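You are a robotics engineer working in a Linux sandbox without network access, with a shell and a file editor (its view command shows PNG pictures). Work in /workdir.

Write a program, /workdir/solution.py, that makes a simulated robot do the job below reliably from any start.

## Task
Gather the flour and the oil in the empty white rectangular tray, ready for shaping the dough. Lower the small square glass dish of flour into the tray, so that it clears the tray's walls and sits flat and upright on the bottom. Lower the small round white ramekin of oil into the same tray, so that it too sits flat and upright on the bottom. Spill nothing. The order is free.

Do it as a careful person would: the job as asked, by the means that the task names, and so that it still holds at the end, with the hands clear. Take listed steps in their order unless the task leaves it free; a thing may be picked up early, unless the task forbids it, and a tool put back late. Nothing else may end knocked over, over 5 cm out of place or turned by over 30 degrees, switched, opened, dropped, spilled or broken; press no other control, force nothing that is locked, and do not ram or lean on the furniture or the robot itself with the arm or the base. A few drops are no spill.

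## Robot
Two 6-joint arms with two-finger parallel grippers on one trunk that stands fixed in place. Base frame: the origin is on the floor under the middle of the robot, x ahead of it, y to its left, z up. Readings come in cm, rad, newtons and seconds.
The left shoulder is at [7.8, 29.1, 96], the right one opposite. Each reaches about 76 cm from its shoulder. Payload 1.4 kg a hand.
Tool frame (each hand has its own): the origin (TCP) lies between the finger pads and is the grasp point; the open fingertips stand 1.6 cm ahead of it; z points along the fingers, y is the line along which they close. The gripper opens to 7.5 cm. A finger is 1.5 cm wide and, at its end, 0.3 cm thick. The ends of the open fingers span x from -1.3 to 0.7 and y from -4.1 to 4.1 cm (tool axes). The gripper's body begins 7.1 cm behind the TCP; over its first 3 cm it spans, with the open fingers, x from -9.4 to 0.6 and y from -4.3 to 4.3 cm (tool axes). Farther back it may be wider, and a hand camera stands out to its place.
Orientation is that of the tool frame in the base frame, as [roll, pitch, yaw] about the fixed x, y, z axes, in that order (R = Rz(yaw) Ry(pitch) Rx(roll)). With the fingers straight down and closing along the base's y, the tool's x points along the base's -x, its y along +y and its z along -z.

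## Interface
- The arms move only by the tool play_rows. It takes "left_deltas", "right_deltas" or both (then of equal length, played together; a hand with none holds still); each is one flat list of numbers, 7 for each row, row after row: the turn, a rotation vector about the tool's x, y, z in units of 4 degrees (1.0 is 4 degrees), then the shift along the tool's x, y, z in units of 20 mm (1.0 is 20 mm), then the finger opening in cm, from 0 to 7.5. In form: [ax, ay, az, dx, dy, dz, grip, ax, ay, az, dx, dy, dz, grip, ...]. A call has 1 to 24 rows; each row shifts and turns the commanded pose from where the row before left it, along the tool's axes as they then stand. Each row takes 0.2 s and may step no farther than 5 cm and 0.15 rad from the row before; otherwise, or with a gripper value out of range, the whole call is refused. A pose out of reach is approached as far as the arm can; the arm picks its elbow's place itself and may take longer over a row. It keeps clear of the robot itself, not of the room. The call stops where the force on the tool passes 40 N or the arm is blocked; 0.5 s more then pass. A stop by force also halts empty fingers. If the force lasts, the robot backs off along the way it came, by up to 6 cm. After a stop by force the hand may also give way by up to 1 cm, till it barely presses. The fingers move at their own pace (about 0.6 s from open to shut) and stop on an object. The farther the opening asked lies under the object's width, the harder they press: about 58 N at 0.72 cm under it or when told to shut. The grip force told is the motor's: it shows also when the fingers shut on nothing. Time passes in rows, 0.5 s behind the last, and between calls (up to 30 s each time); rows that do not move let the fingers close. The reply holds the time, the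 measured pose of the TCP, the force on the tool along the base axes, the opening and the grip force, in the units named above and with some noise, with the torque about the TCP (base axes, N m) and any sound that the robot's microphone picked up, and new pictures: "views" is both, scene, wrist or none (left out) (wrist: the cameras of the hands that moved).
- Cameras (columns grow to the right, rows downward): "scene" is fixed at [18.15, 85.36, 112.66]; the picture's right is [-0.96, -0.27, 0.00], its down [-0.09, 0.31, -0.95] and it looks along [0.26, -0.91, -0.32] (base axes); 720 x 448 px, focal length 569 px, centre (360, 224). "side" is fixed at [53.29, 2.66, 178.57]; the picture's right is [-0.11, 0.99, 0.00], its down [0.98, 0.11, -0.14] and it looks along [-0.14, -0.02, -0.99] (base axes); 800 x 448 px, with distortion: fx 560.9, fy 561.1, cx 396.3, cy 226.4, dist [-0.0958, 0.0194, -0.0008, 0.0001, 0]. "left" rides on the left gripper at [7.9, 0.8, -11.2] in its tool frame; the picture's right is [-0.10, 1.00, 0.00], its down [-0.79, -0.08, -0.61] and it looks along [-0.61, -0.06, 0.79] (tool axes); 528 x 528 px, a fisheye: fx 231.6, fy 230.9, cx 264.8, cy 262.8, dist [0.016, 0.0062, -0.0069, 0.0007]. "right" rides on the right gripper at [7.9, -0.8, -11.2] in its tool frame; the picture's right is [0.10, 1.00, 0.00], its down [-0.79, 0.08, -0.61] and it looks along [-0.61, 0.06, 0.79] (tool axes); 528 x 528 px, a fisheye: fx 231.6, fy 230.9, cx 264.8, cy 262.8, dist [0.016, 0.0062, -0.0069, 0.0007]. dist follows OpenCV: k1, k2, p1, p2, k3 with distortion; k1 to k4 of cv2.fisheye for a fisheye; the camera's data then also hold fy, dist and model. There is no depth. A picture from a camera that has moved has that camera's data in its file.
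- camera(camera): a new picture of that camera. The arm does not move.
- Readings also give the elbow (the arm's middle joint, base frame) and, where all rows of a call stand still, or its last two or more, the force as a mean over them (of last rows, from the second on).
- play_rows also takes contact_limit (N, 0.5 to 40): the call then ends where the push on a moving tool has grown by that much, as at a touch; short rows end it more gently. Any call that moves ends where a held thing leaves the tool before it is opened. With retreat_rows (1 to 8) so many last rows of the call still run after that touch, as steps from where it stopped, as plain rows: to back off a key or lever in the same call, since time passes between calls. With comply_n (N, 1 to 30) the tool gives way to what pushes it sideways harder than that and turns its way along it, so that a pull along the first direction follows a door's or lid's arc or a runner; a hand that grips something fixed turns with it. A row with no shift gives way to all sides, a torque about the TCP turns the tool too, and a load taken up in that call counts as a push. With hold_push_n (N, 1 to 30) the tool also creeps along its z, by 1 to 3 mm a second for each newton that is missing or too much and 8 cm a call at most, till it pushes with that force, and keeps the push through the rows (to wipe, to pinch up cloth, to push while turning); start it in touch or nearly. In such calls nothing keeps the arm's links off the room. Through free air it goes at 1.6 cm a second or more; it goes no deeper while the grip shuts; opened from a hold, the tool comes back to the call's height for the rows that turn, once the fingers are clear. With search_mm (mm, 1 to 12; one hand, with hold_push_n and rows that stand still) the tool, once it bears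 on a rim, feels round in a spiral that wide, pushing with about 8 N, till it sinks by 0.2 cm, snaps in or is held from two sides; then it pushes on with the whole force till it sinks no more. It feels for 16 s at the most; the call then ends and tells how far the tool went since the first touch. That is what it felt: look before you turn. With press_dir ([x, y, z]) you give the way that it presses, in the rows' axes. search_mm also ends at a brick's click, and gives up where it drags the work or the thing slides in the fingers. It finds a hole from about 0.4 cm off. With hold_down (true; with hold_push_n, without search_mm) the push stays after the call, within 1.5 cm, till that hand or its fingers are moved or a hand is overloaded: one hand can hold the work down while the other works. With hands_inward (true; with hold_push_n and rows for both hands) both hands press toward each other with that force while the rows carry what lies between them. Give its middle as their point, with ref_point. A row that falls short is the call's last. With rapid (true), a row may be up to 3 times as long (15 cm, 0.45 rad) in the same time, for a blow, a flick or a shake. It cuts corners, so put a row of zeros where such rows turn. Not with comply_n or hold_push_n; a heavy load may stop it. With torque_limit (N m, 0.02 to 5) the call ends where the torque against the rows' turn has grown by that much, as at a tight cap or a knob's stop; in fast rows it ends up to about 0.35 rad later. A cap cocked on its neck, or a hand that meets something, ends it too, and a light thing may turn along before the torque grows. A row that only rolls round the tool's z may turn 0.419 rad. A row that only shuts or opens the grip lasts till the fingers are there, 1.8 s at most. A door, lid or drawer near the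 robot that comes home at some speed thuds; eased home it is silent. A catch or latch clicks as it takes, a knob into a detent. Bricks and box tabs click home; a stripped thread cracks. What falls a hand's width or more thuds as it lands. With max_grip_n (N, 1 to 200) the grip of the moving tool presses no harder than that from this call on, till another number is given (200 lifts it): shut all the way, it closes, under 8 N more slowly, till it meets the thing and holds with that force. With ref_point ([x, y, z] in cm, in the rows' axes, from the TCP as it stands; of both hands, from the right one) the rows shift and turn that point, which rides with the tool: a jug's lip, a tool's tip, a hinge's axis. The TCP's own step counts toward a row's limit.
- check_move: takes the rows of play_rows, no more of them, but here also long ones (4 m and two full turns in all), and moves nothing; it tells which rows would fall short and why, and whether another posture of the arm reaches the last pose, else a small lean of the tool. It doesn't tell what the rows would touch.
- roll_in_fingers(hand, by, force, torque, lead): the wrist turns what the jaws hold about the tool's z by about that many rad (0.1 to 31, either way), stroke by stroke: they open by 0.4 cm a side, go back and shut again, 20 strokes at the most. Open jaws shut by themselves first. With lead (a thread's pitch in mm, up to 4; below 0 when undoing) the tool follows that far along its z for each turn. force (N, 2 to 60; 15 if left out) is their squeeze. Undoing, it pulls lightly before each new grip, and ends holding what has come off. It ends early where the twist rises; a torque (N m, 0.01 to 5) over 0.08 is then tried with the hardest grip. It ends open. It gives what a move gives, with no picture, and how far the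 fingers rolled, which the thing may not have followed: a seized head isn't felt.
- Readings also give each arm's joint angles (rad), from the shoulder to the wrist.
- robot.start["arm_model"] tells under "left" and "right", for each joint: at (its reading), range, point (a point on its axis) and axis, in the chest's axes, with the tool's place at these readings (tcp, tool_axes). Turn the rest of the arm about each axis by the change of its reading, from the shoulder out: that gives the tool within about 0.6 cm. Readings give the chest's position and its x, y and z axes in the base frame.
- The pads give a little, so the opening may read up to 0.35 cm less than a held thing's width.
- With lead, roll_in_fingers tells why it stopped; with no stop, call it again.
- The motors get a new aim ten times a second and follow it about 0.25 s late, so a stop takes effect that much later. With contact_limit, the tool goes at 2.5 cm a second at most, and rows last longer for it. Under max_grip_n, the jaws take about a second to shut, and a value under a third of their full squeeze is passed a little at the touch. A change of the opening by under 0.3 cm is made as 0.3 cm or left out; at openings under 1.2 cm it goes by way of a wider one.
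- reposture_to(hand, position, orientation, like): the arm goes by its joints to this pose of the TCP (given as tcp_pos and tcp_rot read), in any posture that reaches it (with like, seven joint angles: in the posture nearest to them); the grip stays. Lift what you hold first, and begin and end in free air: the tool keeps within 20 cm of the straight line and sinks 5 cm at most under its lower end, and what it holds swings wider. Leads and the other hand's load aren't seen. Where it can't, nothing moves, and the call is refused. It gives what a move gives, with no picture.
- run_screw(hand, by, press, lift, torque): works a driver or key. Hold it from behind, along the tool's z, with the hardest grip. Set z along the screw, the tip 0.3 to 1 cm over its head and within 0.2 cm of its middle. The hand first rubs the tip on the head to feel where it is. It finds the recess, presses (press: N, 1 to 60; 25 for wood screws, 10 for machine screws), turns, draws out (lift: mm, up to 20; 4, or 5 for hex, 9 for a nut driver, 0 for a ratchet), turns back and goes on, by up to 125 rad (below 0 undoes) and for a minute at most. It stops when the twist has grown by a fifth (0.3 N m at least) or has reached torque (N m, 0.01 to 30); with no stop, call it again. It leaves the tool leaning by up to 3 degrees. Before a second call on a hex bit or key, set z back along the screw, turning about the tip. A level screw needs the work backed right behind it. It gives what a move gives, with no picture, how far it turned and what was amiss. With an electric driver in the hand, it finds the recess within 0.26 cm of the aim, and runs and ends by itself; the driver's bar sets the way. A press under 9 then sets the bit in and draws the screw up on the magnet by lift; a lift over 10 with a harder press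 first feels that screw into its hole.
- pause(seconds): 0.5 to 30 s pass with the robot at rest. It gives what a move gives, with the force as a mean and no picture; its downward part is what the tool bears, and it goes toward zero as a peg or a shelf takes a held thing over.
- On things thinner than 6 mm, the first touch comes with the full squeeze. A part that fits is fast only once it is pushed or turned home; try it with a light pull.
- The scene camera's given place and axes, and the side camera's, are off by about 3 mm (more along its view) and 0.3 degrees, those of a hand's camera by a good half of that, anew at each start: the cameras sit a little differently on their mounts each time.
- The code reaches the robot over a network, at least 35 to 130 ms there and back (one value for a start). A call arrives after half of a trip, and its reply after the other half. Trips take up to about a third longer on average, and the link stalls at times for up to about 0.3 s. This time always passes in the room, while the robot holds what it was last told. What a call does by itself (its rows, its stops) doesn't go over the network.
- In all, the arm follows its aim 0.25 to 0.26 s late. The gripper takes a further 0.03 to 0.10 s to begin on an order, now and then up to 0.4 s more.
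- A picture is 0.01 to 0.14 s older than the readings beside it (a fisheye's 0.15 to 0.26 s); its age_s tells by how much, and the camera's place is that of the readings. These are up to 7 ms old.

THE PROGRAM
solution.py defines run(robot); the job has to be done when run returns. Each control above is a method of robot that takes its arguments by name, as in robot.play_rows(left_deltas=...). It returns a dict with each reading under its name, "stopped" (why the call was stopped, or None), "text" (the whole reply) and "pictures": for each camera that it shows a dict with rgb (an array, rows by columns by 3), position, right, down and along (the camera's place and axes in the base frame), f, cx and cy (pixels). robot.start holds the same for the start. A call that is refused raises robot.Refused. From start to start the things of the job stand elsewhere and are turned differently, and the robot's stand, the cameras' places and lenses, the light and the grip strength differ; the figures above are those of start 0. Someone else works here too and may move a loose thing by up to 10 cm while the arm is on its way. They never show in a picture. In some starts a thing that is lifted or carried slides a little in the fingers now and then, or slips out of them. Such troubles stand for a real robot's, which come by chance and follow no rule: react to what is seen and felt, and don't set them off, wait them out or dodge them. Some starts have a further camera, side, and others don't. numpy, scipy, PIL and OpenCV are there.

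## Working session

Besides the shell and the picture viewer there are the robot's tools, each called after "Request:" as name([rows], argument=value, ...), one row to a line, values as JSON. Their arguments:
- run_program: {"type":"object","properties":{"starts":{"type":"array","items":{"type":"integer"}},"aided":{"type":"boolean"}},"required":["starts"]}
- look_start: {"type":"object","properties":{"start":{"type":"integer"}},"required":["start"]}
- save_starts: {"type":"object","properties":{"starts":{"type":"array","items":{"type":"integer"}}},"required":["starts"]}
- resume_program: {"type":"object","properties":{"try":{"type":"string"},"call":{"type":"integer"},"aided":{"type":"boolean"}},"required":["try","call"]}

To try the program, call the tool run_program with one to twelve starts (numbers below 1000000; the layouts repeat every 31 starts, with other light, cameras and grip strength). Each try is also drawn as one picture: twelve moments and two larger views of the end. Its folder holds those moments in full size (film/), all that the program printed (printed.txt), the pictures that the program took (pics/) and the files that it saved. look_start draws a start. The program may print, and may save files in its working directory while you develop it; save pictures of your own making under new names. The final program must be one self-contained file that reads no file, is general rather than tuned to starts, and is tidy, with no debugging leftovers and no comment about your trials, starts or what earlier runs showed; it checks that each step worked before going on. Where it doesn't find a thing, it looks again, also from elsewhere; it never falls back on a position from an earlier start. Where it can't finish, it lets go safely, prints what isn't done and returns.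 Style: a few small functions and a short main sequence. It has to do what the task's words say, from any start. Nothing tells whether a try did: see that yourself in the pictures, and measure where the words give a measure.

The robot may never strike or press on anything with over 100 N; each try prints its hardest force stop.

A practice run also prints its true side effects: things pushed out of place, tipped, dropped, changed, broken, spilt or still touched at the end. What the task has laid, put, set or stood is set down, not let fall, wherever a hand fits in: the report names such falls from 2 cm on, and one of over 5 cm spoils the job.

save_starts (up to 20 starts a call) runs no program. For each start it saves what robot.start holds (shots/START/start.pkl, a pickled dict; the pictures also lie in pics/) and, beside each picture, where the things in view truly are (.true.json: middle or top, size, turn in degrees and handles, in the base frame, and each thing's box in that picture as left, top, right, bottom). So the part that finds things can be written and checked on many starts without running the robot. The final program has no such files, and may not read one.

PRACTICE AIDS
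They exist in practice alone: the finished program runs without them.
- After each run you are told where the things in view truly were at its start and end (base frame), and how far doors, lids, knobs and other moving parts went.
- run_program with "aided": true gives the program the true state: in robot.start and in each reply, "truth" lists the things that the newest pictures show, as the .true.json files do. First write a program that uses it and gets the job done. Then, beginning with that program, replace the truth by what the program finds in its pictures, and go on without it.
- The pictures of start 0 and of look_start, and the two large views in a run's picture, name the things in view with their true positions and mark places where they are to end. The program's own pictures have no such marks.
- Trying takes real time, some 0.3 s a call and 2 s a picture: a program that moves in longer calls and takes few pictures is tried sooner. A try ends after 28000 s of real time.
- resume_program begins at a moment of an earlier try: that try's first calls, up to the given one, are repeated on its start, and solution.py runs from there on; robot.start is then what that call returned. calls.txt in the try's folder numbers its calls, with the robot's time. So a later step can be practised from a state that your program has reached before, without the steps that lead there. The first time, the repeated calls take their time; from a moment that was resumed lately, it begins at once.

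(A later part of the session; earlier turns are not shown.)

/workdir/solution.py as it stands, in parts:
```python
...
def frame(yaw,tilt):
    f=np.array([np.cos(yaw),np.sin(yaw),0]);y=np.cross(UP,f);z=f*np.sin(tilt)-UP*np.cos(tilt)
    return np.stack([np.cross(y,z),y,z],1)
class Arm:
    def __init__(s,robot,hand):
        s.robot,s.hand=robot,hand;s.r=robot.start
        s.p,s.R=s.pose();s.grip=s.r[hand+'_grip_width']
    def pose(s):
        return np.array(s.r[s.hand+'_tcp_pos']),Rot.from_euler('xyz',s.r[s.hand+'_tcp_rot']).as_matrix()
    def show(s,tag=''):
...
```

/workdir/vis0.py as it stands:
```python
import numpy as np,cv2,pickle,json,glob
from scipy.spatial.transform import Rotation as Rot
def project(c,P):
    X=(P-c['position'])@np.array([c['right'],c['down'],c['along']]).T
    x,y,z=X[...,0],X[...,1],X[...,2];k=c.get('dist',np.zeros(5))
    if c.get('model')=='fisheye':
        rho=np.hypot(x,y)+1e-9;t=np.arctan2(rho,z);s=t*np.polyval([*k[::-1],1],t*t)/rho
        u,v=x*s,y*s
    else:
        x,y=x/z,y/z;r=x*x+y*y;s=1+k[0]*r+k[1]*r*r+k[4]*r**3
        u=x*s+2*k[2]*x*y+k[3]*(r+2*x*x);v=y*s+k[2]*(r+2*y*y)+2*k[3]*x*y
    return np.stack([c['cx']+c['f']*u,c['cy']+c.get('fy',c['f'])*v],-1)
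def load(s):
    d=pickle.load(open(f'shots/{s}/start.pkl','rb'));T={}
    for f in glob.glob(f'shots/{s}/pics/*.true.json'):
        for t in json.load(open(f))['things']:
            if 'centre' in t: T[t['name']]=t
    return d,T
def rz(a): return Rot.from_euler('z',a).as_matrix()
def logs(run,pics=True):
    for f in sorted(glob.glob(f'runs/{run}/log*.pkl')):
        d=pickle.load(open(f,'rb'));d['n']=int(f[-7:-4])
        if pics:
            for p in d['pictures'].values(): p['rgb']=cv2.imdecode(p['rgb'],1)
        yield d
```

```bash
cd /workdir; cat > core.py <<'E'
"""Put the glass dish of flour and the ramekin of oil into the white tray.

Both dishes are wider than the jaws, so each is pinched by its wall. The hand cameras
find a thing by fitting its outline, which also tells how far the hand truly leans.
A dish too far off for a steep grip is first set down nearer and taken anew.
Lengths are in cm and angles in rad, in the base frame.
"""
from collections import namedtuple
from dataclasses import dataclass, replace
from functools import cache

import cv2
import numpy as np
from scipy.spatial.transform import Rotation

UP = np.array([0.0, 0.0, 1.0])
TABLE = 76.0
TRAY_FLOOR = 0.4
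LOW, HIGH = 3.0, 7.5                # height of a carried dish's foot: over the table, over rims
JAWS_TO_TAKE, JAWS_TO_LEAVE = 3.2, 2.4
TILTS = np.radians(np.arange(18, 67, 3))
STEEP = np.radians(43)              # tilted farther, the hand camera hangs lower than the rims
HEADINGS = np.radians(np.arange(0, 360, 10))
CAMERA = np.array([7.9, 0.0, -11.2])
BASES = {"left": np.array([6.0, 30.0, 96.0]), "right": np.array([6.0, -30.0, 96.0])}
LOOKOUTS = [("left", -25, 27), ("right", 20, 40), ("right", -30, 33), ("left", 10, 38),
            ("left", -45, 42), ("right", 45, 40), ("right", 0, 45), ("right", -55, 38)]

# The outline that shows: a rounded box, narrower by taper at its foot.
Body = namedtuple("Body", "half corner taper foot top")
# outer: half width over all; wall: radius and rim height of the wall; hang: its lean in the jaws;
# slot: the dish's place along the tray; noise: how far the real outline strays from the body.
Kind = namedtuple("Kind", "name body outer period noise wall hang slot", defaults=(None, 0, 0))
FLOUR = Kind("flour dish", Body((4.67, 4.67), 1.6, 0.4, 0.5, 4.25), (5.4, 5.4), np.pi / 2, 0.45,
             (4.9, 5.2), np.radians(9), 5.7)
OIL = Kind("ramekin", Body((4.47, 4.47), 4.47, 0.3, 0.0, 4.5), (4.5, 4.5), 0.0, 0.12,
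           (4.1, 4.6), np.radians(-1), 6.7)
TRAY = Kind("tray", Body((8.5, 14.0), 2.0, 0.0, 0.0, 5.0), (8.5, 14.0), np.pi, 0.15)
Plan = namedtuple("Plan", "cost hand side tilt heading goal swing")


class Trouble(Exception):
    """A step did not work."""


# ---------------------------------------------------------------- geometry

def turn(vector):
    return Rotation.from_rotvec(vector).as_matrix()


def turn_of(matrix):
    return Rotation.from_matrix(matrix).as_rotvec()


def level(heading):
    return np.stack([np.cos(heading), np.sin(heading), 0 * heading], -1)


def wrap(angle, period=2 * np.pi):
    return (angle + period / 2) % period - period / 2


def dot(a, b):
    return (a * b).sum(-1)


def tool_axes(heading, tilt, roll=0.0):
    """Fingers down, tilted toward the heading, then rolled about the heading."""
    heading, tilt, roll = np.broadcast_arrays(heading, tilt, roll)
    ahead, roll, tilt = level(heading), roll[..., None], tilt[..., None]
    y = np.cross(UP, ahead) * np.cos(roll) + UP * np.sin(roll)
    z = ahead * np.sin(tilt) - np.cross(ahead, y) * np.cos(tilt)
    return np.stack([np.cross(y, z), y, z], -1)


def posture(name, tcp, axes):
    """An arm's stretch from shoulder to wrist, and its wrist's pitch and roll, at these poses."""
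    x, z = axes[..., 0], axes[..., 2]
    wrist = tcp - 16.63 * z - 4.4 * x - BASES[name]
    out = level(np.arctan2(wrist[..., 1], wrist[..., 0]))
    across = np.cross(UP, out)
    link = z - dot(z, across)[..., None] * across
    link /= np.linalg.norm(link, axis=-1, keepdims=True)
    joint = wrist - 7.4 * link - 2.0 * out
    stretch = np.linalg.norm(joint, axis=-1)
    forearm = np.arctan2(dot(joint, out), joint[..., 2]) + np.arccos(np.minimum(stretch / 51.62, 1))
    pitch = np.arctan2(dot(link, out), link[..., 2]) % (2 * np.pi) - forearm - 0.24
    x_unrolled = np.cross(across, link)
    return stretch, pitch, np.arctan2(dot(x, np.cross(z, x_unrolled)), dot(x, x_unrolled))


@dataclass
class Thing:
    """A thing that stands upright, with the middle of its foot at place."""
    kind: Kind
    place: np.ndarray
    yaw: float

    @property
    def axes(self):
        return turn(UP * self.yaw)

    def gap(self, points):
        """How far points lie outside the thing, seen from above."""
        corner = self.kind.body.corner
        q = np.abs((points - self.place) @ self.axes)[..., :2] - self.kind.outer + corner
        return np.linalg.norm(np.maximum(q, 0), axis=-1) + np.minimum(q.max(-1), 0) - corner

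    def shift_from(self, other):
        twist = wrap(self.yaw - other.yaw, self.kind.period) if self.kind.period else 0.0
        return np.linalg.norm((self.place - other.place)[:2]) + abs(twist) * self.kind.outer[1]


# ---------------------------------------------------------------- seeing

class View:
    """One picture of a hand camera, with the hand's known lean taken out."""

    def __init__(self, hand):
        self.camera = camera = hand.reading["pictures"][hand.name]
        self.tcp, self.tool = hand.pose()
        fix = self.tool @ hand.lean.T @ self.tool.T
        self.eye = self.tcp + (np.asarray(camera["position"]) - self.tcp) @ fix
        self.axes = np.array([camera["right"], camera["down"], camera["along"]]) @ fix
        logs = np.log(cv2.GaussianBlur(camera["rgb"].astype(np.float32), (0, 0), 0.9) + 12)
        red, blue = logs[..., 0] - logs[..., 1], logs[..., 2] - logs[..., 1]
        pink = np.maximum(0, red + blue + 0.05)
        self.pale = 0.5 + 0.5 * np.tanh((0.55 - red - 1.5 * pink) / 0.35)   # wood 0, things 1
        self.olive = -blue - 1.5 * np.abs(red)
        self.bright = logs.mean(-1)
        self.free = np.zeros_like(self.pale)
        cv2.circle(self.free, (264, 264), 255, 1, -1)
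        self.free[328:] = 0
        finger = np.array([[0.7, 0, 1.6], [-0.8, 0, 1.6], [0.7, 0.3, 1.6], [-0.8, 0.3, 1.6],
                           [-6, 0, -4.5], [0.7, 0, -5.6], [0.7, 2.7, -5.6], [0.7, 2.3, -3.8]])
        for side in (1, -1):
            self.hide(self.tcp + ((finger + [0, hand.width() / 2, 0]) * [1, side, 1]) @ self.tool.T)

    def project(self, points):
        camera, seen = self.camera, (points - self.eye) @ self.axes.T
        off_axis = np.hypot(seen[..., 0], seen[..., 1]) + 1e-9
        angle = np.arctan2(off_axis, seen[..., 2])
        bent = angle * np.polyval([*camera["dist"][3::-1], 1], np.minimum(angle, 1.4) ** 2)
        focal = np.array([camera["f"], camera["fy"]])
        return seen[..., :2] * (bent / off_axis)[..., None] * focal + [camera["cx"], camera["cy"]]

    def hide(self, points):
        hull = cv2.convexHull(self.project(points).astype(np.int32))
        cv2.fillConvexPoly(self.free, hull, 0)
        cv2.polylines(self.free, [hull], True, 0, 7)

    def read(self, image, pixels):
        """The image at these pixels; nan where they are hidden."""
        grid = (pixels - 0.5).astype(np.float32).reshape(len(pixels), -1, 2)
        value, free = (cv2.remap(i, grid, None, cv2.INTER_LINEAR) for i in (image, self.free))
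        return np.where(free > 0.99, value, np.nan).reshape(pixels.shape[:-1])


@cache
def ring(body, count=72):
    """Points round the body's top edge, at height 0, and their outward normals."""
    a, b = np.array(body.half) - body.corner
    angles = np.r_[np.linspace(np.arange(4), np.arange(1, 5), 9, axis=1).ravel(), 4] * np.pi / 2
    centres = np.repeat([[a, b, 0], [-a, b, 0], [-a, -b, 0], [a, -b, 0], [a, b, 0]], [9] * 4 + [1], 0)
    path = centres + body.corner * level(angles)
    run = np.r_[0, np.cumsum(np.linalg.norm(np.diff(path, axis=0), axis=1) + 1e-9)]
    at = (np.arange(count) + 0.5) / count * run[-1]
    return np.stack([np.interp(at, run, c) for c in path.T], 1), level(np.interp(at, run, angles))


def rims(body):
    points, normals = ring(body)
    return points - body.taper * normals + UP * body.foot, points + UP * body.top


def outline(body, eye):
    """Points and tangents of the outline seen from eye, in the body's own frame."""
    (foot, top), normals = rims(body), ring(body)[1]
    facing = dot(normals * (body.top - body.foot) - UP * body.taper, eye - top) > 0
    points, tangents = [np.where(facing[:, None], foot, top)], [np.cross(UP, normals)]
    for k in np.flatnonzero(facing != np.roll(facing, 1)):
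        k -= facing[k]
        points.append(foot[k] + np.linspace(0.1, 0.8, 7)[:, None] * (top[k] - foot[k]))
        tangents.append(np.tile((top[k] - foot[k]) / 5, (7, 1)))
    return np.vstack(points), np.vstack(tangents)


def match_edges(view, body, place, axes, width):
    """Outline points, the sharp pale edges near them, their normals and how well they match."""
    points, tangents = outline(body, axes.T @ (view.eye - place))
    pixels = view.project(place + points @ axes.T)
    normals = (view.project(place + (points + 0.05 * tangents) @ axes.T) - pixels)[:, ::-1] * [1, -1]
    normals *= np.sign(dot(normals, pixels - view.project(place + 2.5 * axes[:, 2])))[:, None]
    normals /= np.linalg.norm(normals, axis=1, keepdims=True) + 1e-9
    span = int(2.5 * width) + 1
    steps = np.arange(-span - 5, span + 6)
    line = view.read(view.pale, pixels[:, None] + steps[:, None] * normals[:, None])
    fine, broad = line[:, 3:-7] - line[:, 7:-3], line[:, :-10] - line[:, 10:]
    edge = np.nan_to_num(np.fmin(fine, 1.6 * fine - 0.6 * broad)).clip(0) ** 2
    near = np.exp(-0.5 * (steps[5:-5] / width) ** 2)
    pull = (edge / (edge + 0.25 ** 2) * near) ** 2
    shift = pull @ steps[5:-5] / (pull.sum(1) + 1e-12)
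    match = (edge / (edge + 0.08 ** 2) * near).max(1)
    match[np.isnan(fine[:, span])] = np.nan
    return points, pixels + normals * shift[:, None], normals, match


def fit(view, kind, place, axes, prior, search=1.5):
    """The pose whose outline suits the picture and the prior; its match and the share in sight."""
    scale = view.camera["f"] / np.linalg.norm(view.eye - place)
    finest = max(1.3, 0.13 * scale)
    for width in np.geomspace(max(search * scale, finest), finest, 14):
        points, edges, normals, match = match_edges(view, kind.body, place, axes, width)
        weight = np.sqrt(np.nan_to_num(match)) / np.hypot(width, 2 * kind.noise * scale)

        def misfit(step):
            p, a = place + step[:3], turn(step[3:]) @ axes
            return np.r_[weight * dot(view.project(p + points @ a.T) - edges, normals), prior(p, a)]

        now = misfit(np.zeros(6))
        slope = np.stack([(misfit(1e-4 * e) - now) / 1e-4 for e in np.eye(6)], 1)
        step = -1.2 * np.linalg.solve(slope.T @ slope + np.diag([0.03] * 3 + [3] * 3), slope.T @ now)
        place, axes = place + step[:3], turn(step[3:]) @ axes
    match = match_edges(view, kind.body, place, axes, finest)[3]
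    seen = np.isfinite(match)
    return place, axes, match[seen].sum() / max(seen.sum(), 1), seen.mean()


def looks_like(view, kind, place, axes):
    """Whether the inside of an outline is pale, and holds oil just if it is the ramekin's."""
    top = ring(kind.body)[0] * np.linspace(0.1, 0.85, 6)[:, None, None] + UP * kind.body.top
    pixels = view.project(place + top @ axes.T)
    pale, olive = (view.read(image, pixels) for image in (view.pale, view.olive))
    seen = np.isfinite(pale)
    if seen.mean() < 0.2 or (pale[seen] > 0.6).mean() < 0.85:
        return False
    return kind is TRAY or (np.ptp(np.percentile(olive[seen], [15, 92])) > 0.13) == (kind is OIL)


Sight = namedtuple("Sight", "thing lean match seen")


def sight(view, guess, sure=np.inf, search=1.5):
    """Fit a standing thing near a guess that is sure to so many cm; None if it isn't there."""
    def prior(p, a):
        height = a[:, 2] @ (view.tcp - p) - (view.tcp[2] - TABLE)
        twist = turn_of(a @ guess.axes.T)[2]
        return np.r_[a[:2, 2] / 0.04, height / 0.6, (p - guess.place)[:2] / sure, twist * 20 / sure]

    place, axes, match, seen = fit(view, guess.kind, guess.place, guess.axes, prior, search)
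    lean = turn(np.cross(axes[:, 2], UP))
    if axes[2, 2] < np.cos(0.2) or not looks_like(view, guess.kind, place, axes):
        return None
    upright = lean @ axes
    thing = Thing(guess.kind, view.tcp + lean @ (place - view.tcp), np.arctan2(upright[1, 0], upright[0, 0]))
    return Sight(thing, lean, match, seen)


def likely_places(view, kind, centre, radius):
    """The few poses round the centre whose outline best parts pale from wood."""
    step = 2.0 if kind is TRAY else 1.0
    grid = np.mgrid[-radius:radius:step, -radius:radius:step, 0:1].reshape(3, -1).T + [*centre[:2], TABLE]
    grid = grid[(grid[:, 0] > 18) & (np.min([np.linalg.norm(grid - b, axis=1) for b in BASES.values()], 0) < 88)]
    grid = grid[view.read(view.pale, view.project(grid[None] + UP * 3))[0] > 0.6] if len(grid) else grid
    if not len(grid):
        return []
    yaws = np.arange(0, kind.period or 0.1, np.radians(10 if kind is TRAY else 15))
    scores = []
    for yaw in yaws:
        points, normals = (v @ turn(UP * yaw).T for v in ring(kind.body, 28))
        points = grid[:, None] + points
        points[..., 2] += np.where(dot(points - view.eye, normals) > 0, kind.body.top, kind.body.foot)
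        inner, outer = (view.read(view.pale, view.project(points + s * normals)) for s in (-1.2 * step, step))
        scores.append(np.nan_to_num((inner - outer).clip(-0.1, 0.5), nan=0.15).mean(1))
    score, turned, found = np.max(scores, 0), np.argmax(scores, 0), []
    while len(found) < 4 and score.max() > 0.15:
        best = score.argmax()
        found.append(Thing(kind, grid[best], yaws[turned[best]]))
        score[np.linalg.norm(grid - grid[best], axis=1) < 4] = 0
    return found


def quality(found):
    return found.match * min(1.0, found.seen + 0.15) if found else 0.0


def detect(view, kind, centre=(55, -5), radius=75):
    """The best sight of this kind round the centre, or None."""
    sights = [sight(view, guess) for guess in likely_places(view, kind, centre, radius)]
    return max(sights, key=quality, default=None)


# ---------------------------------------------------------------- moving

class Hand:
    def __init__(self, robot, name):
        self.robot, self.name, self.reading = robot, name, robot.start
        self.lean = np.eye(3)           # from the tool's axes as read to the true ones
        self.aim = self.read_axes()     # the commanded axes, along which rows are given
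        self.jaws = 7.5
        self.load = None                # the held dish's kind, place and axes in the tool frame

    def read_axes(self):
        return Rotation.from_euler("xyz", self.reading[self.name + "_tcp_rot"]).as_matrix()

    def pose(self):
        return np.array(self.reading[self.name + "_tcp_pos"]), self.read_axes() @ self.lean

    def width(self):
        return self.reading[self.name + "_grip_width"]

    def play(self, rows, **options):
        flat = [float(v) for row in rows for v in (*row, self.jaws)]
        self.reading = self.robot.play_rows(**{self.name + "_deltas": flat}, **options)
        if self.reading["stopped"] or np.linalg.norm(turn_of(self.aim.T @ self.read_axes())) > 0.15:
            self.aim = self.read_axes()
        if self.reading["stopped"]:
            raise Trouble(self.reading["stopped"])

    def grip(self, opening):
        self.jaws = opening
        self.play(np.zeros((3, 6)))

    def step(self, shift, twist=np.zeros(3), speed=1.0):
        """Shift and turn the commanded pose along the base axes, easing in and out."""
        count = min(24, int(max(np.linalg.norm(shift) / speed, np.linalg.norm(twist) / 0.04 / speed)) + 2)
        shares = np.minimum(np.minimum(np.arange(1, count + 1), np.arange(count, 0, -1)), 2.0)
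        rows = []
        for share in shares / shares.sum():
            rows.append([*(self.aim.T @ twist * share / np.radians(4)), *(self.aim.T @ shift * share / 2)])
            self.aim = turn(twist * share) @ self.aim
        self.play(rows)

    def move(self, tcp, axes=None, speed=1.0, within=None):
        """Go straight to a pose; with within, go on correcting the soft joints' lag twice at most."""
        axes = self.pose()[1] if axes is None else axes
        for attempt in range(3 if within else 1):
            here, now = self.pose()
            shift, twist = tcp - here, turn_of(axes @ now.T)
            if attempt and np.linalg.norm(shift) < within and np.linalg.norm(twist) < 0.035:
                return
            legs = 1 + int(max(np.linalg.norm(shift) / 80, np.linalg.norm(twist) / 3))
            for _ in range(legs):
                self.step(shift / legs, twist / legs, speed)

    def go_round(self, bearing, distance, height, tilt):
        heading = np.radians(bearing)
        place = BASES[self.name] + distance * level(heading) + UP * (height - 96)
        self.move(place, tool_axes(heading, np.radians(tilt)), speed=3)

    def park(self):
        here, _ = self.pose()
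        if here[2] < TABLE + 20:
            inward = (BASES[self.name] - here) * [0.15, 0.15, 0]
            self.move(here + inward + UP * (TABLE + 22 - here[2]), speed=3)
        self.go_round(30 if self.name == "left" else -30, 28, 106, 20)

    def look(self):
        """A picture taken at rest."""
        for _ in range(3):
            before = self.pose()[0]
            self.play(np.zeros((1, 6)), views="wrist")
            if np.linalg.norm(self.pose()[0] - before) < 0.4:
                break
        return View(self)

    def learn_lean(self, found):
        """The clean outlines of the tray and the ramekin show which way is up."""
        if found.thing.kind is not FLOUR:
            self.lean = self.read_axes().T @ found.lean @ self.pose()[1]


# ---------------------------------------------------------------- planning

def grip_pose(kind, place, side, tilt, heading):
    """The tool's pose on a dish's wall; the dish lies to this side of the heading."""
    side, tilt, heading = np.broadcast_arrays(side, tilt, heading)
    (radius, rim), ahead = kind.wall, level(heading)
    depth = np.interp(tilt, [0.7, 1.05], [2.1, 1.6])
    height = rim - depth + 1.6 * np.cos(tilt) + 0.7 * np.sin(tilt)
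    back = np.interp(tilt, [0.7, 1.05], [0.5, 0.9])
    tcp = place - (side * radius)[..., None] * np.cross(UP, ahead) - back[..., None] * ahead
    return tcp + height[..., None] * UP, tool_axes(heading, tilt, side * kind.hang)


def headings_for(thing):
    return thing.yaw + np.arange(4) * np.pi / 2 if thing.kind.period else HEADINGS


def strain(name, thing, others, rise):
    """How awkward each grip on a thing is, by side, tilt and heading; inf where it can't be had."""
    side, tilt, heading = np.meshgrid([1, -1], TILTS, headings_for(thing), indexing="ij")
    tcp, axes = grip_pose(thing.kind, thing.place * [1, 1, 0] + UP * TABLE, side, tilt, heading)
    stretch, pitch, roll = posture(name, tcp + UP * rise, axes)
    camera, finger = tcp + axes @ CAMERA, tcp - 2.2 * side[..., None] * axes[..., 1]
    cost = ((tilt - 0.35) / 0.3) ** 2 + (roll / 0.7) ** 2 + (stretch - 49).clip(0) ** 2
    barred = (stretch > 51.3) | (abs(pitch) > 1.45) | (abs(roll) > 1.6)
    barred |= (camera[..., 0] < 20) & (camera[..., 2] < 91)
    for other in others:
        room = abs(other.gap(finger)) if other.kind is TRAY else other.gap(finger)
        cost += 2 * (1.5 - room).clip(0) ** 2
        barred |= (room < 0.3) | (tilt > STEEP) & (other.gap(camera) < 4)
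    return np.where(barred, np.inf, cost)


def best_plan(dish, goals, others, hands, rise, favourite=None):
    """The least awkward hand and grip that serve the dish both where it is and at a goal."""
    plans = []
    for hand in hands:
        taking = strain(hand.name, dish, others, rise)
        if rise > LOW + 1:
            taking[:, TILTS > STEEP] = np.inf
        for goal in goals:
            swing = wrap(headings_for(goal) - headings_for(dish)[:, None])
            cost = taking[..., None] + strain(hand.name, goal, others, rise)[:, :, None] + 0.4 * swing ** 2
            cost[..., abs(swing) > 2.2] = np.inf
            s, t, a, b = np.unravel_index(cost.argmin(), cost.shape)
            plans.append(Plan(cost.min() + (hand is not favourite), hand, (1, -1)[s], TILTS[t],
                              headings_for(dish)[a], goal, swing[a, b]))
    return min(plans, key=lambda plan: plan.cost)


def slots(kind, tray, others):
    """The places in the tray for this kind of dish that are still free."""
    goals = [Thing(kind, tray.place + end * kind.slot * tray.axes[:, 1] + UP * TRAY_FLOOR, tray.yaw)
             for end in (1, -1)]
    return [g for g in goals if all(o.kind is TRAY or o.gap(g.place) > kind.outer[0] + 0.5 for o in others)]


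def low_share(dish, goal, others, behind=np.zeros(3)):
    """The share of the straight way to a goal that a dish can go low without meeting anything."""
    shares = np.linspace(0, 1, 41)
    path = dish.place + shares[:, None] * (goal.place - dish.place)
    size = np.hypot(*dish.kind.outer) if dish.kind.period else dish.kind.outer[0]
    room = np.min([np.minimum(o.gap(path) - size, o.gap(path + behind) - 2) for o in others], 0)
    tight = room < min(2.0, room[0] - 0.05)
    return shares[max(tight.argmax() - 1, 0)] if tight.any() else 1.0


def make_plan(dish, things, corners, hands, favourite=None):
    """Straight into the tray if one steep grip serves; else to a free spot from which one does."""
    others = [t for t in things.values() if t.kind is not dish.kind]
    goals = slots(dish.kind, things[TRAY], others)
    if not goals:
        raise Trouble("no room is left in the tray")
    direct = best_plan(dish, goals, others, hands, HIGH + 0.5, favourite)
    if direct.cost < 16:
        return direct
    plans = [direct]
    for a, b in ((a, b) for a in range(9) for b in range(9 - a)):
        spot = replace(dish, place=np.array([a, b, 8 - a - b]) / 8 @ corners)
        if min(o.gap(spot.place) for o in others) > dish.kind.outer[0] + 3.5 and spot.shift_from(dish) > 3:
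            first = best_plan(dish, [spot], others, hands, LOW, favourite)
            behind = -13.5 * level(first.heading) * (first.tilt > STEEP)
            if np.isfinite(first.cost) and low_share(dish, spot, others, behind) == 1:
                then = best_plan(spot, goals, others, hands, HIGH + 0.5)
                plans.append(first._replace(cost=0.2 * first.cost + then.cost + 0.1 * spot.shift_from(dish)))
    plan = min(plans, key=lambda plan: plan.cost)
    if not np.isfinite(plan.cost):
        raise Trouble(f"no grip reaches the {dish.kind.name}")
    return plan


# ---------------------------------------------------------------- the job

class Job:
    def __init__(self, robot):
        self.hands = [Hand(robot, name) for name in BASES]
        self.things = {}
        self.corners = None     # where the three things first stood: the table is bare between them

    def survey(self, kinds):
        """Look from one high place after another till these kinds have been seen well."""
        best = dict.fromkeys(kinds)
        for name, bearing, distance in LOOKOUTS:
            hand = next(h for h in self.hands if h.name == name)
            hand.go_round(bearing, distance, 110, 20 + (distance - 27) / 2.5)
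            view = hand.look()
            for kind in kinds:
                best[kind] = max(best[kind], detect(view, kind), key=quality)
            hand.park()
            if all(quality(found) > 0.78 for found in best.values()):
                break
        for kind, found in best.items():
            if quality(found) < 0.55:
                raise Trouble(f"the {kind.name} is not to be seen")
            self.things[kind] = found.thing
        if self.corners is None:
            self.corners = np.array([t.place * [1, 1, 0] + UP * TABLE for t in self.things.values()])

    def relocate(self, hand, view, kind, enough=0.5):
        """Find a thing where it was last seen, or nearby; returns how far it has moved."""
        last = self.things[kind]
        found = sight(view, last, sure=3.0)
        if quality(found) < 0.7:
            found = max(found, detect(view, kind, last.place, 15), key=quality)
        if quality(found) < enough:
            raise Trouble(f"the {kind.name} is no longer in sight")
        hand.learn_lean(found)
        self.things[kind] = found.thing
        return found.thing.shift_from(last)

    def approach(self, kind):
        """Plan a grip, and look at the dish from above it till the plan suits what is seen."""
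        hand = None
        for _ in range(5):
            plan = make_plan(self.things[kind], self.things, self.corners, self.hands, hand)
            tcp, axes = grip_pose(kind, self.things[kind].place, plan.side, plan.tilt, plan.heading)
            lookout = tcp + 11 * UP + (BASES[plan.hand.name] - tcp) * [0.06, 0.06, 0]
            if plan.hand is hand and np.linalg.norm(lookout - hand.pose()[0]) < 4:
                if np.linalg.norm(turn_of(axes @ hand.pose()[1].T)) < 0.4:
                    return plan
            if hand not in (None, plan.hand):
                hand.park()
            hand, plan.hand.jaws = plan.hand, JAWS_TO_TAKE
            hand.move(lookout, axes, speed=2.5)
            self.relocate(hand, hand.look(), kind)
        raise Trouble(f"no settled plan for the {kind.name}")

    def take(self, kind, plan):
        """Lower the jaws round the wall, looking again on the way, and shut them."""
        hand, heading = plan.hand, plan.heading
        for height in (4.5, 2.0, 0.0):
            dish = self.things[kind]
            heading += wrap(dish.yaw - heading, kind.period) if kind.period else 0
            tcp, axes = grip_pose(kind, dish.place, plan.side, plan.tilt, heading)
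            hand.move(tcp + UP * height, axes, within=0.4 if height != 2.0 else None)
            if height != 2.0 and self.relocate(hand, hand.look(), kind, 0.4) > 2.5:
                raise Trouble(f"the {kind.name} has been moved")
        dish = self.things[kind]
        if np.linalg.norm(grip_pose(kind, dish.place, plan.side, plan.tilt, heading)[0] - hand.pose()[0]) > 1.2:
            raise Trouble(f"the fingers did not get round the wall of the {kind.name}")
        here, now = hand.pose()
        hand.grip(0.0)
        if not 0.25 < hand.width() < 1.6:
            raise Trouble(f"the fingers missed the wall of the {kind.name}")
        place, nominal = now.T @ (dish.place - here), axes.T @ (dish.place - tcp)
        hand.load = kind, np.array([place[0], nominal[1], place[2]]), axes.T @ dish.axes
        return heading

    def check_load(self, hand):
        """See how the dish now sits in the jaws; returns the picture with the dish masked out."""
        view = hand.look()
        if hand.width() < 0.25:
            raise Trouble("the dish has left the fingers")
        kind, held, held_axes = hand.load

        def pinched(p, a):
            shift, twist = view.tool.T @ (p - view.tcp) - held, turn_of(view.tool.T @ a @ held_axes.T)
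            return np.r_[shift / [0.7, 0.2, 0.7], twist / [0.02, 0.08, 0.02]]

        place, axes = view.tcp + view.tool @ held, view.tool @ held_axes
        new_place, new_axes, match, _ = fit(view, kind, place, axes, pinched, 1.0)
        if match > 0.55:
            place, axes = new_place, new_axes
            hand.load = kind, view.tool.T @ (place - view.tcp), view.tool.T @ axes
        view.hide(place + (np.vstack(rims(kind.body)) * [1.15, 1.15, 1.1] - 0.4 * UP) @ axes.T)
        return view

    def bring(self, hand, place, yaw, within=None, speed=1.2):
        """Move the held dish, level, to this place, in short legs that each make up for the sag."""
        _, held, held_axes = hand.load
        axes = turn(UP * yaw) @ held_axes.T
        tcp, (start, start_axes) = place - axes @ held, hand.pose()
        twist = turn_of(axes @ start_axes.T)
        legs = 1 + int(max(np.linalg.norm(tcp - start) / 10, np.linalg.norm(twist) / 0.6))
        for share in np.arange(1, legs + 1) / legs:
            hand.move(start + share * (tcp - start), turn(share * twist) @ start_axes, speed,
                      within if share == 1 else None)
            if hand.width() < 0.25:
                raise Trouble("the dish has left the fingers")

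    def follow_tray(self, hand, goal):
        """Look at the tray past the held dish, and move the goal with it."""
        view, last = self.check_load(hand), self.things[TRAY]
        found = sight(view, last, sure=1.5, search=2.0)
        if not found or found.match < 0.6:
            found = detect(view, TRAY, last.place, 15)
        if not found or found.match < 0.6 or found.seen < 0.25:
            return None
        hand.learn_lean(found)
        tray = self.things[TRAY] = replace(found.thing, yaw=last.yaw + wrap(found.thing.yaw - last.yaw, np.pi))
        place = tray.place + tray.axes @ last.axes.T @ (goal.place - last.place)
        return replace(goal, place=place, yaw=goal.yaw + tray.yaw - last.yaw)

    def carry(self, kind, plan):
        """Lift the dish, keep it low while the way is free, and stop over its goal."""
        hand, dish = plan.hand, self.things[kind]
        others = [t for t in self.things.values() if t.kind is not kind]
        swing = plan.swing + (wrap(plan.goal.yaw - dish.yaw - plan.swing, kind.period) if kind.period else 0)
        goal = replace(plan.goal, yaw=dish.yaw + swing)
        self.bring(hand, dish.place + UP * LOW, dish.yaw, within=1.0, speed=0.7)
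        self.check_load(hand)
        in_tray = self.things[TRAY].gap(goal.place) < 0
        share = low_share(dish, goal, others) if in_tray else 1.0
        place, yaw = dish.place + share * (goal.place - dish.place) * [1, 1, 0], dish.yaw + share * swing
        if share * goal.shift_from(dish) > 3:
            self.bring(hand, place + UP * LOW, yaw)
            self.check_load(hand)
        else:
            place, yaw = dish.place, dish.yaw
        if not in_tray:
            return replace(goal, place=place)
        self.bring(hand, place + UP * HIGH, yaw, within=1.0)
        for _ in range(4):
            self.bring(hand, goal.place + UP * HIGH, goal.yaw)
            last, goal = goal, self.follow_tray(hand, goal)
            if goal is None:
                raise Trouble("the tray is no longer in sight")
            if goal.shift_from(last) < 2.5:
                return goal
        raise Trouble("the tray keeps moving")

    def set_down(self, hand, goal):
        """Lower the dish till the ground bears it, then let go and draw the fingers out."""
        if goal.place[2] + 5.5 < hand.pose()[0][2] + (hand.pose()[1] @ hand.load[1])[2]:
            self.bring(hand, goal.place + UP * 6.0, goal.yaw, within=0.6)
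            self.bring(hand, goal.place + UP * 3.0, goal.yaw)
        self.bring(hand, goal.place + UP * 1.0, goal.yaw, speed=0.7)
        self.bring(hand, goal.place - UP * 0.3, goal.yaw, speed=0.5)
        hand.step(-0.8 * UP, speed=0.4)
        self.things[goal.kind] = goal
        self.let_go(hand)

    def let_go(self, hand):
        hand.load = None
        hand.grip(JAWS_TO_LEAVE)
        here, axes = hand.pose()
        hand.move(here + 3 * UP, axes, speed=0.8)
        hand.move(here + 11 * UP + (BASES[hand.name] - here) * [0.03, 0.03, 0], axes, speed=1.5)

    def stow(self, kind):
        for _ in range(4):
            plan = self.approach(kind)
            self.take(kind, plan)
            goal = self.carry(kind, plan)
            self.set_down(plan.hand, goal)
            plan.hand.look()
            plan.hand.park()
            if self.things[TRAY].gap(goal.place) < 0:
                return


def run(robot):
    job = Job(robot)
    for hand in job.hands:
        hand.park()
    job.survey((FLOUR, OIL, TRAY))
    for kind in (FLOUR, OIL):
        job.stow(kind)
E
cat > harness.py <<'E'


import pickle as _pickle, traceback as _tb
_run = run


class _Log:
    def __init__(s, robot):
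        s.robot = robot; s.start = robot.start; s.Refused = robot.Refused; s.n = 0; s.save('start', {}, robot.start)
    def save(s, name, kw, r):
        d = dict(r); d['call'] = name; d['kw'] = kw
        d['tag'] = '/'.join(f.name for f in _tb.extract_stack() if f.filename.endswith('solution.py') and f.name not in ('run', 'f', 'save', 'play', 'step', 'stow'))
        d['pictures'] = {k: {**p, 'rgb': cv2.imencode('.png', p['rgb'])[1]} for k, p in (r.get('pictures') or {}).items()}
        _pickle.dump(d, open('log%03d.pkl' % s.n, 'wb')); s.n += 1
    def __getattr__(s, name):
        def f(**kw):
            r = getattr(s.robot, name)(**kw); s.save(name, kw, r); return r
        return f


def run(robot):
    _run(_Log(robot))
E
cat > tplan.py <<'E'
import core,time,sys
from core import *
from vis0 import load
np.set_printoptions(precision=1,suppress=True,linewidth=200)
class H:
    def __init__(s,n): s.name=n
hands=[H('left'),H('right')]
for s in range(31):
    d,T=load(s)
    things={k:Thing(k,np.array([*T[n]['centre'][:2],76.]),np.radians(T[n]['yaw'])) for k,n in[(FLOUR,'flour tub'),(OIL,'oil dish'),(TRAY,'dough tray')]}
    corners=np.array([t.place for t in things.values()]);out=[];t0=time.time()
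    for k in(FLOUR,OIL):
        for i in range(3):
            try: p=make_plan(things[k],things,corners,hands)
            except Trouble as e: out.append(str(e));break
            a=posture(p.hand.name,*grip_pose(k,things[k].place,p.side,p.tilt,p.heading));b=posture(p.hand.name,*grip_pose(k,p.goal.place,p.side,p.tilt,p.heading+p.swing))
            things[k]=p.goal;tray=things[TRAY].gap(p.goal.place)<0
            out.append('%s %s c%.0f t%.0f r%.0f>%.0f D%.0f>%.0f%s'%(k.name[0],p.hand.name[0],p.cost,np.degrees(p.tilt),np.degrees(a[2]),np.degrees(b[2]),a[0],b[0],'' if tray else ' via %s'%p.goal.place[:2]))
            if tray:break
    print(s,' | '.join(out),'%.1fs'%(time.time()-t0))
E
python3 tplan.py
```

```text
0 f l c1 t21 r7>-7 D42>42 | r r c4 t21 r-6>5 D47>46 via [51.5 -4. ] | r l c1 t27 r-12>1 D47>28 0.5s
1 f r c2 t24 r-29>8 D47>36 | r r c4 t45 r11>6 D49>41 via [ 62. -18.] | r r c2 t30 r-3>5 D47>47 0.4s
2 f r c2 t18 r28>14 D42>39 | r r c6 t60 r-4>0 D49>37 via [53.6  3.5] | r l c1 t24 r-5>5 D46>29 0.4s
3 f l c1 t21 r-9>21 D45>25 | r r c4 t39 r-12>-7 D45>47 0.0s
4 f r c5 t51 r4>5 D49>40 via [60.3 -7.8] | f r c2 t33 r2>0 D47>46 | r r c2 t33 r1>12 D47>46 0.1s
5 f l c2 t21 r-1>-30 D47>23 | r r c5 t48 r-10>1 D49>43 via [54.8  6.6] | r l c2 t24 r-1>26 D46>19 0.4s
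6 f r c2 t18 r-24>-20 D35>40 | r r c1 t21 r-8>11 D44>30 0.0s
7 f r c1 t21 r7>-6 D45>45 | r r c5 t60 r-5>-2 D50>32 via [56.3 -9.4] | r r c1 t24 r-2>1 D47>44 0.3s
8 f l c2 t24 r-16>-34 D47>19 | r r c4 t39 r-4>4 D47>38 0.0s
9 f l c1 t24 r-1>14 D46>25 | r r c4 t45 r-8>-4 D49>42 via [60.3 -8.9] | r r c2 t30 r-14>-8 D47>46 0.4s
10 f l c2 t21 r-24>28 D47>36 | r r c7 t66 r3>4 D50>34 via [54.2  0.6] | r l c1 t27 r-7>12 D47>19 0.3s
11 f l c2 t30 r15>28 D47>26 | r r c3 t36 r-11>-4 D46>47 0.0s
12 f l c3 t33 r34>12 D47>30 | r r c6 t48 r-13>-1 D49>42 via [60.5 -5.4] | r r c3 t33 r-11>-6 D48>47 0.3s
13 f l c3 t33 r32>16 D47>31 | r r c6 t54 r-6>5 D50>40 via [56.7  1.1] | r l c2 t30 r-15>-2 D47>23 0.3s
14 f r c4 t39 r8>7 D47>40 | r r c7 t60 r-4>-9 D50>38 via [57.6  1.2] | r l c2 t33 r-5>-4 D47>31 0.3s
15 f l c2 t27 r-32>20 D47>38 | r r c7 t57 r4>4 D49>38 via [57.1 -0.3] | r l c2 t33 r-6>3 D47>20 0.3s
16 f r c2 t21 r25>4 D34>29 | r r c2 t21 r-9>18 D44>36 0.0s
17 f r c3 t18 r-36>-35 D44>44 | r r c5 t57 r-8>0 D50>38 via [54.3  3.8] | r l c1 t24 r7>3 D47>24 0.3s
18 f r c1 t21 r-12>4 D43>42 | r r c6 t54 r-7>1 D49>41 via [ 63.9 -13.4] | r r c3 t36 r2>9 D47>47 0.4s
19 f r c3 t27 r-43>-23 D43>47 | r r c3 t36 r4>5 D47>41 0.0s
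20 f l c3 t33 r16>-16 D48>33 | r r c5 t45 r-7>-3 D50>40 via [58.7 -8.5] | r r c2 t27 r8>7 D47>42 0.3s
21 f l c2 t24 r-30>23 D47>32 | r r c3 t36 r-16>-8 D47>42 0.0s
22 f r c6 t42 r15>12 D49>46 | r r c3 t36 r-4>11 D47>47 0.0s
23 f r c2 t27 r-15>20 D47>44 | r l c1 t24 r-16>1 D47>27 0.0s
24 f r c3 t36 r-2>-7 D48>45 | r r c4 t39 r-10>6 D48>33 0.0s
25 f l c2 t27 r-28>-5 D47>23 | r r c2 t30 r-2>6 D47>44 0.0s
26 f l c2 t27 r11>-26 D47>23 | r r c5 t42 r5>9 D48>38 0.0s
27 f r c2 t24 r25>7 D46>41 | r r c4 t39 r-6>9 D43>48 0.0s
28 f r c4 t18 r54>28 D43>39 | r r c2 t33 r-7>9 D47>46 0.0s
29 f r c1 t24 r-3>11 D41>46 | r r c6 t42 r-7>0 D49>40 0.0s
30 f r c5 t33 r-56>-30 D47>38 | r r c5 t42 r-3>6 D47>48 0.0s
```

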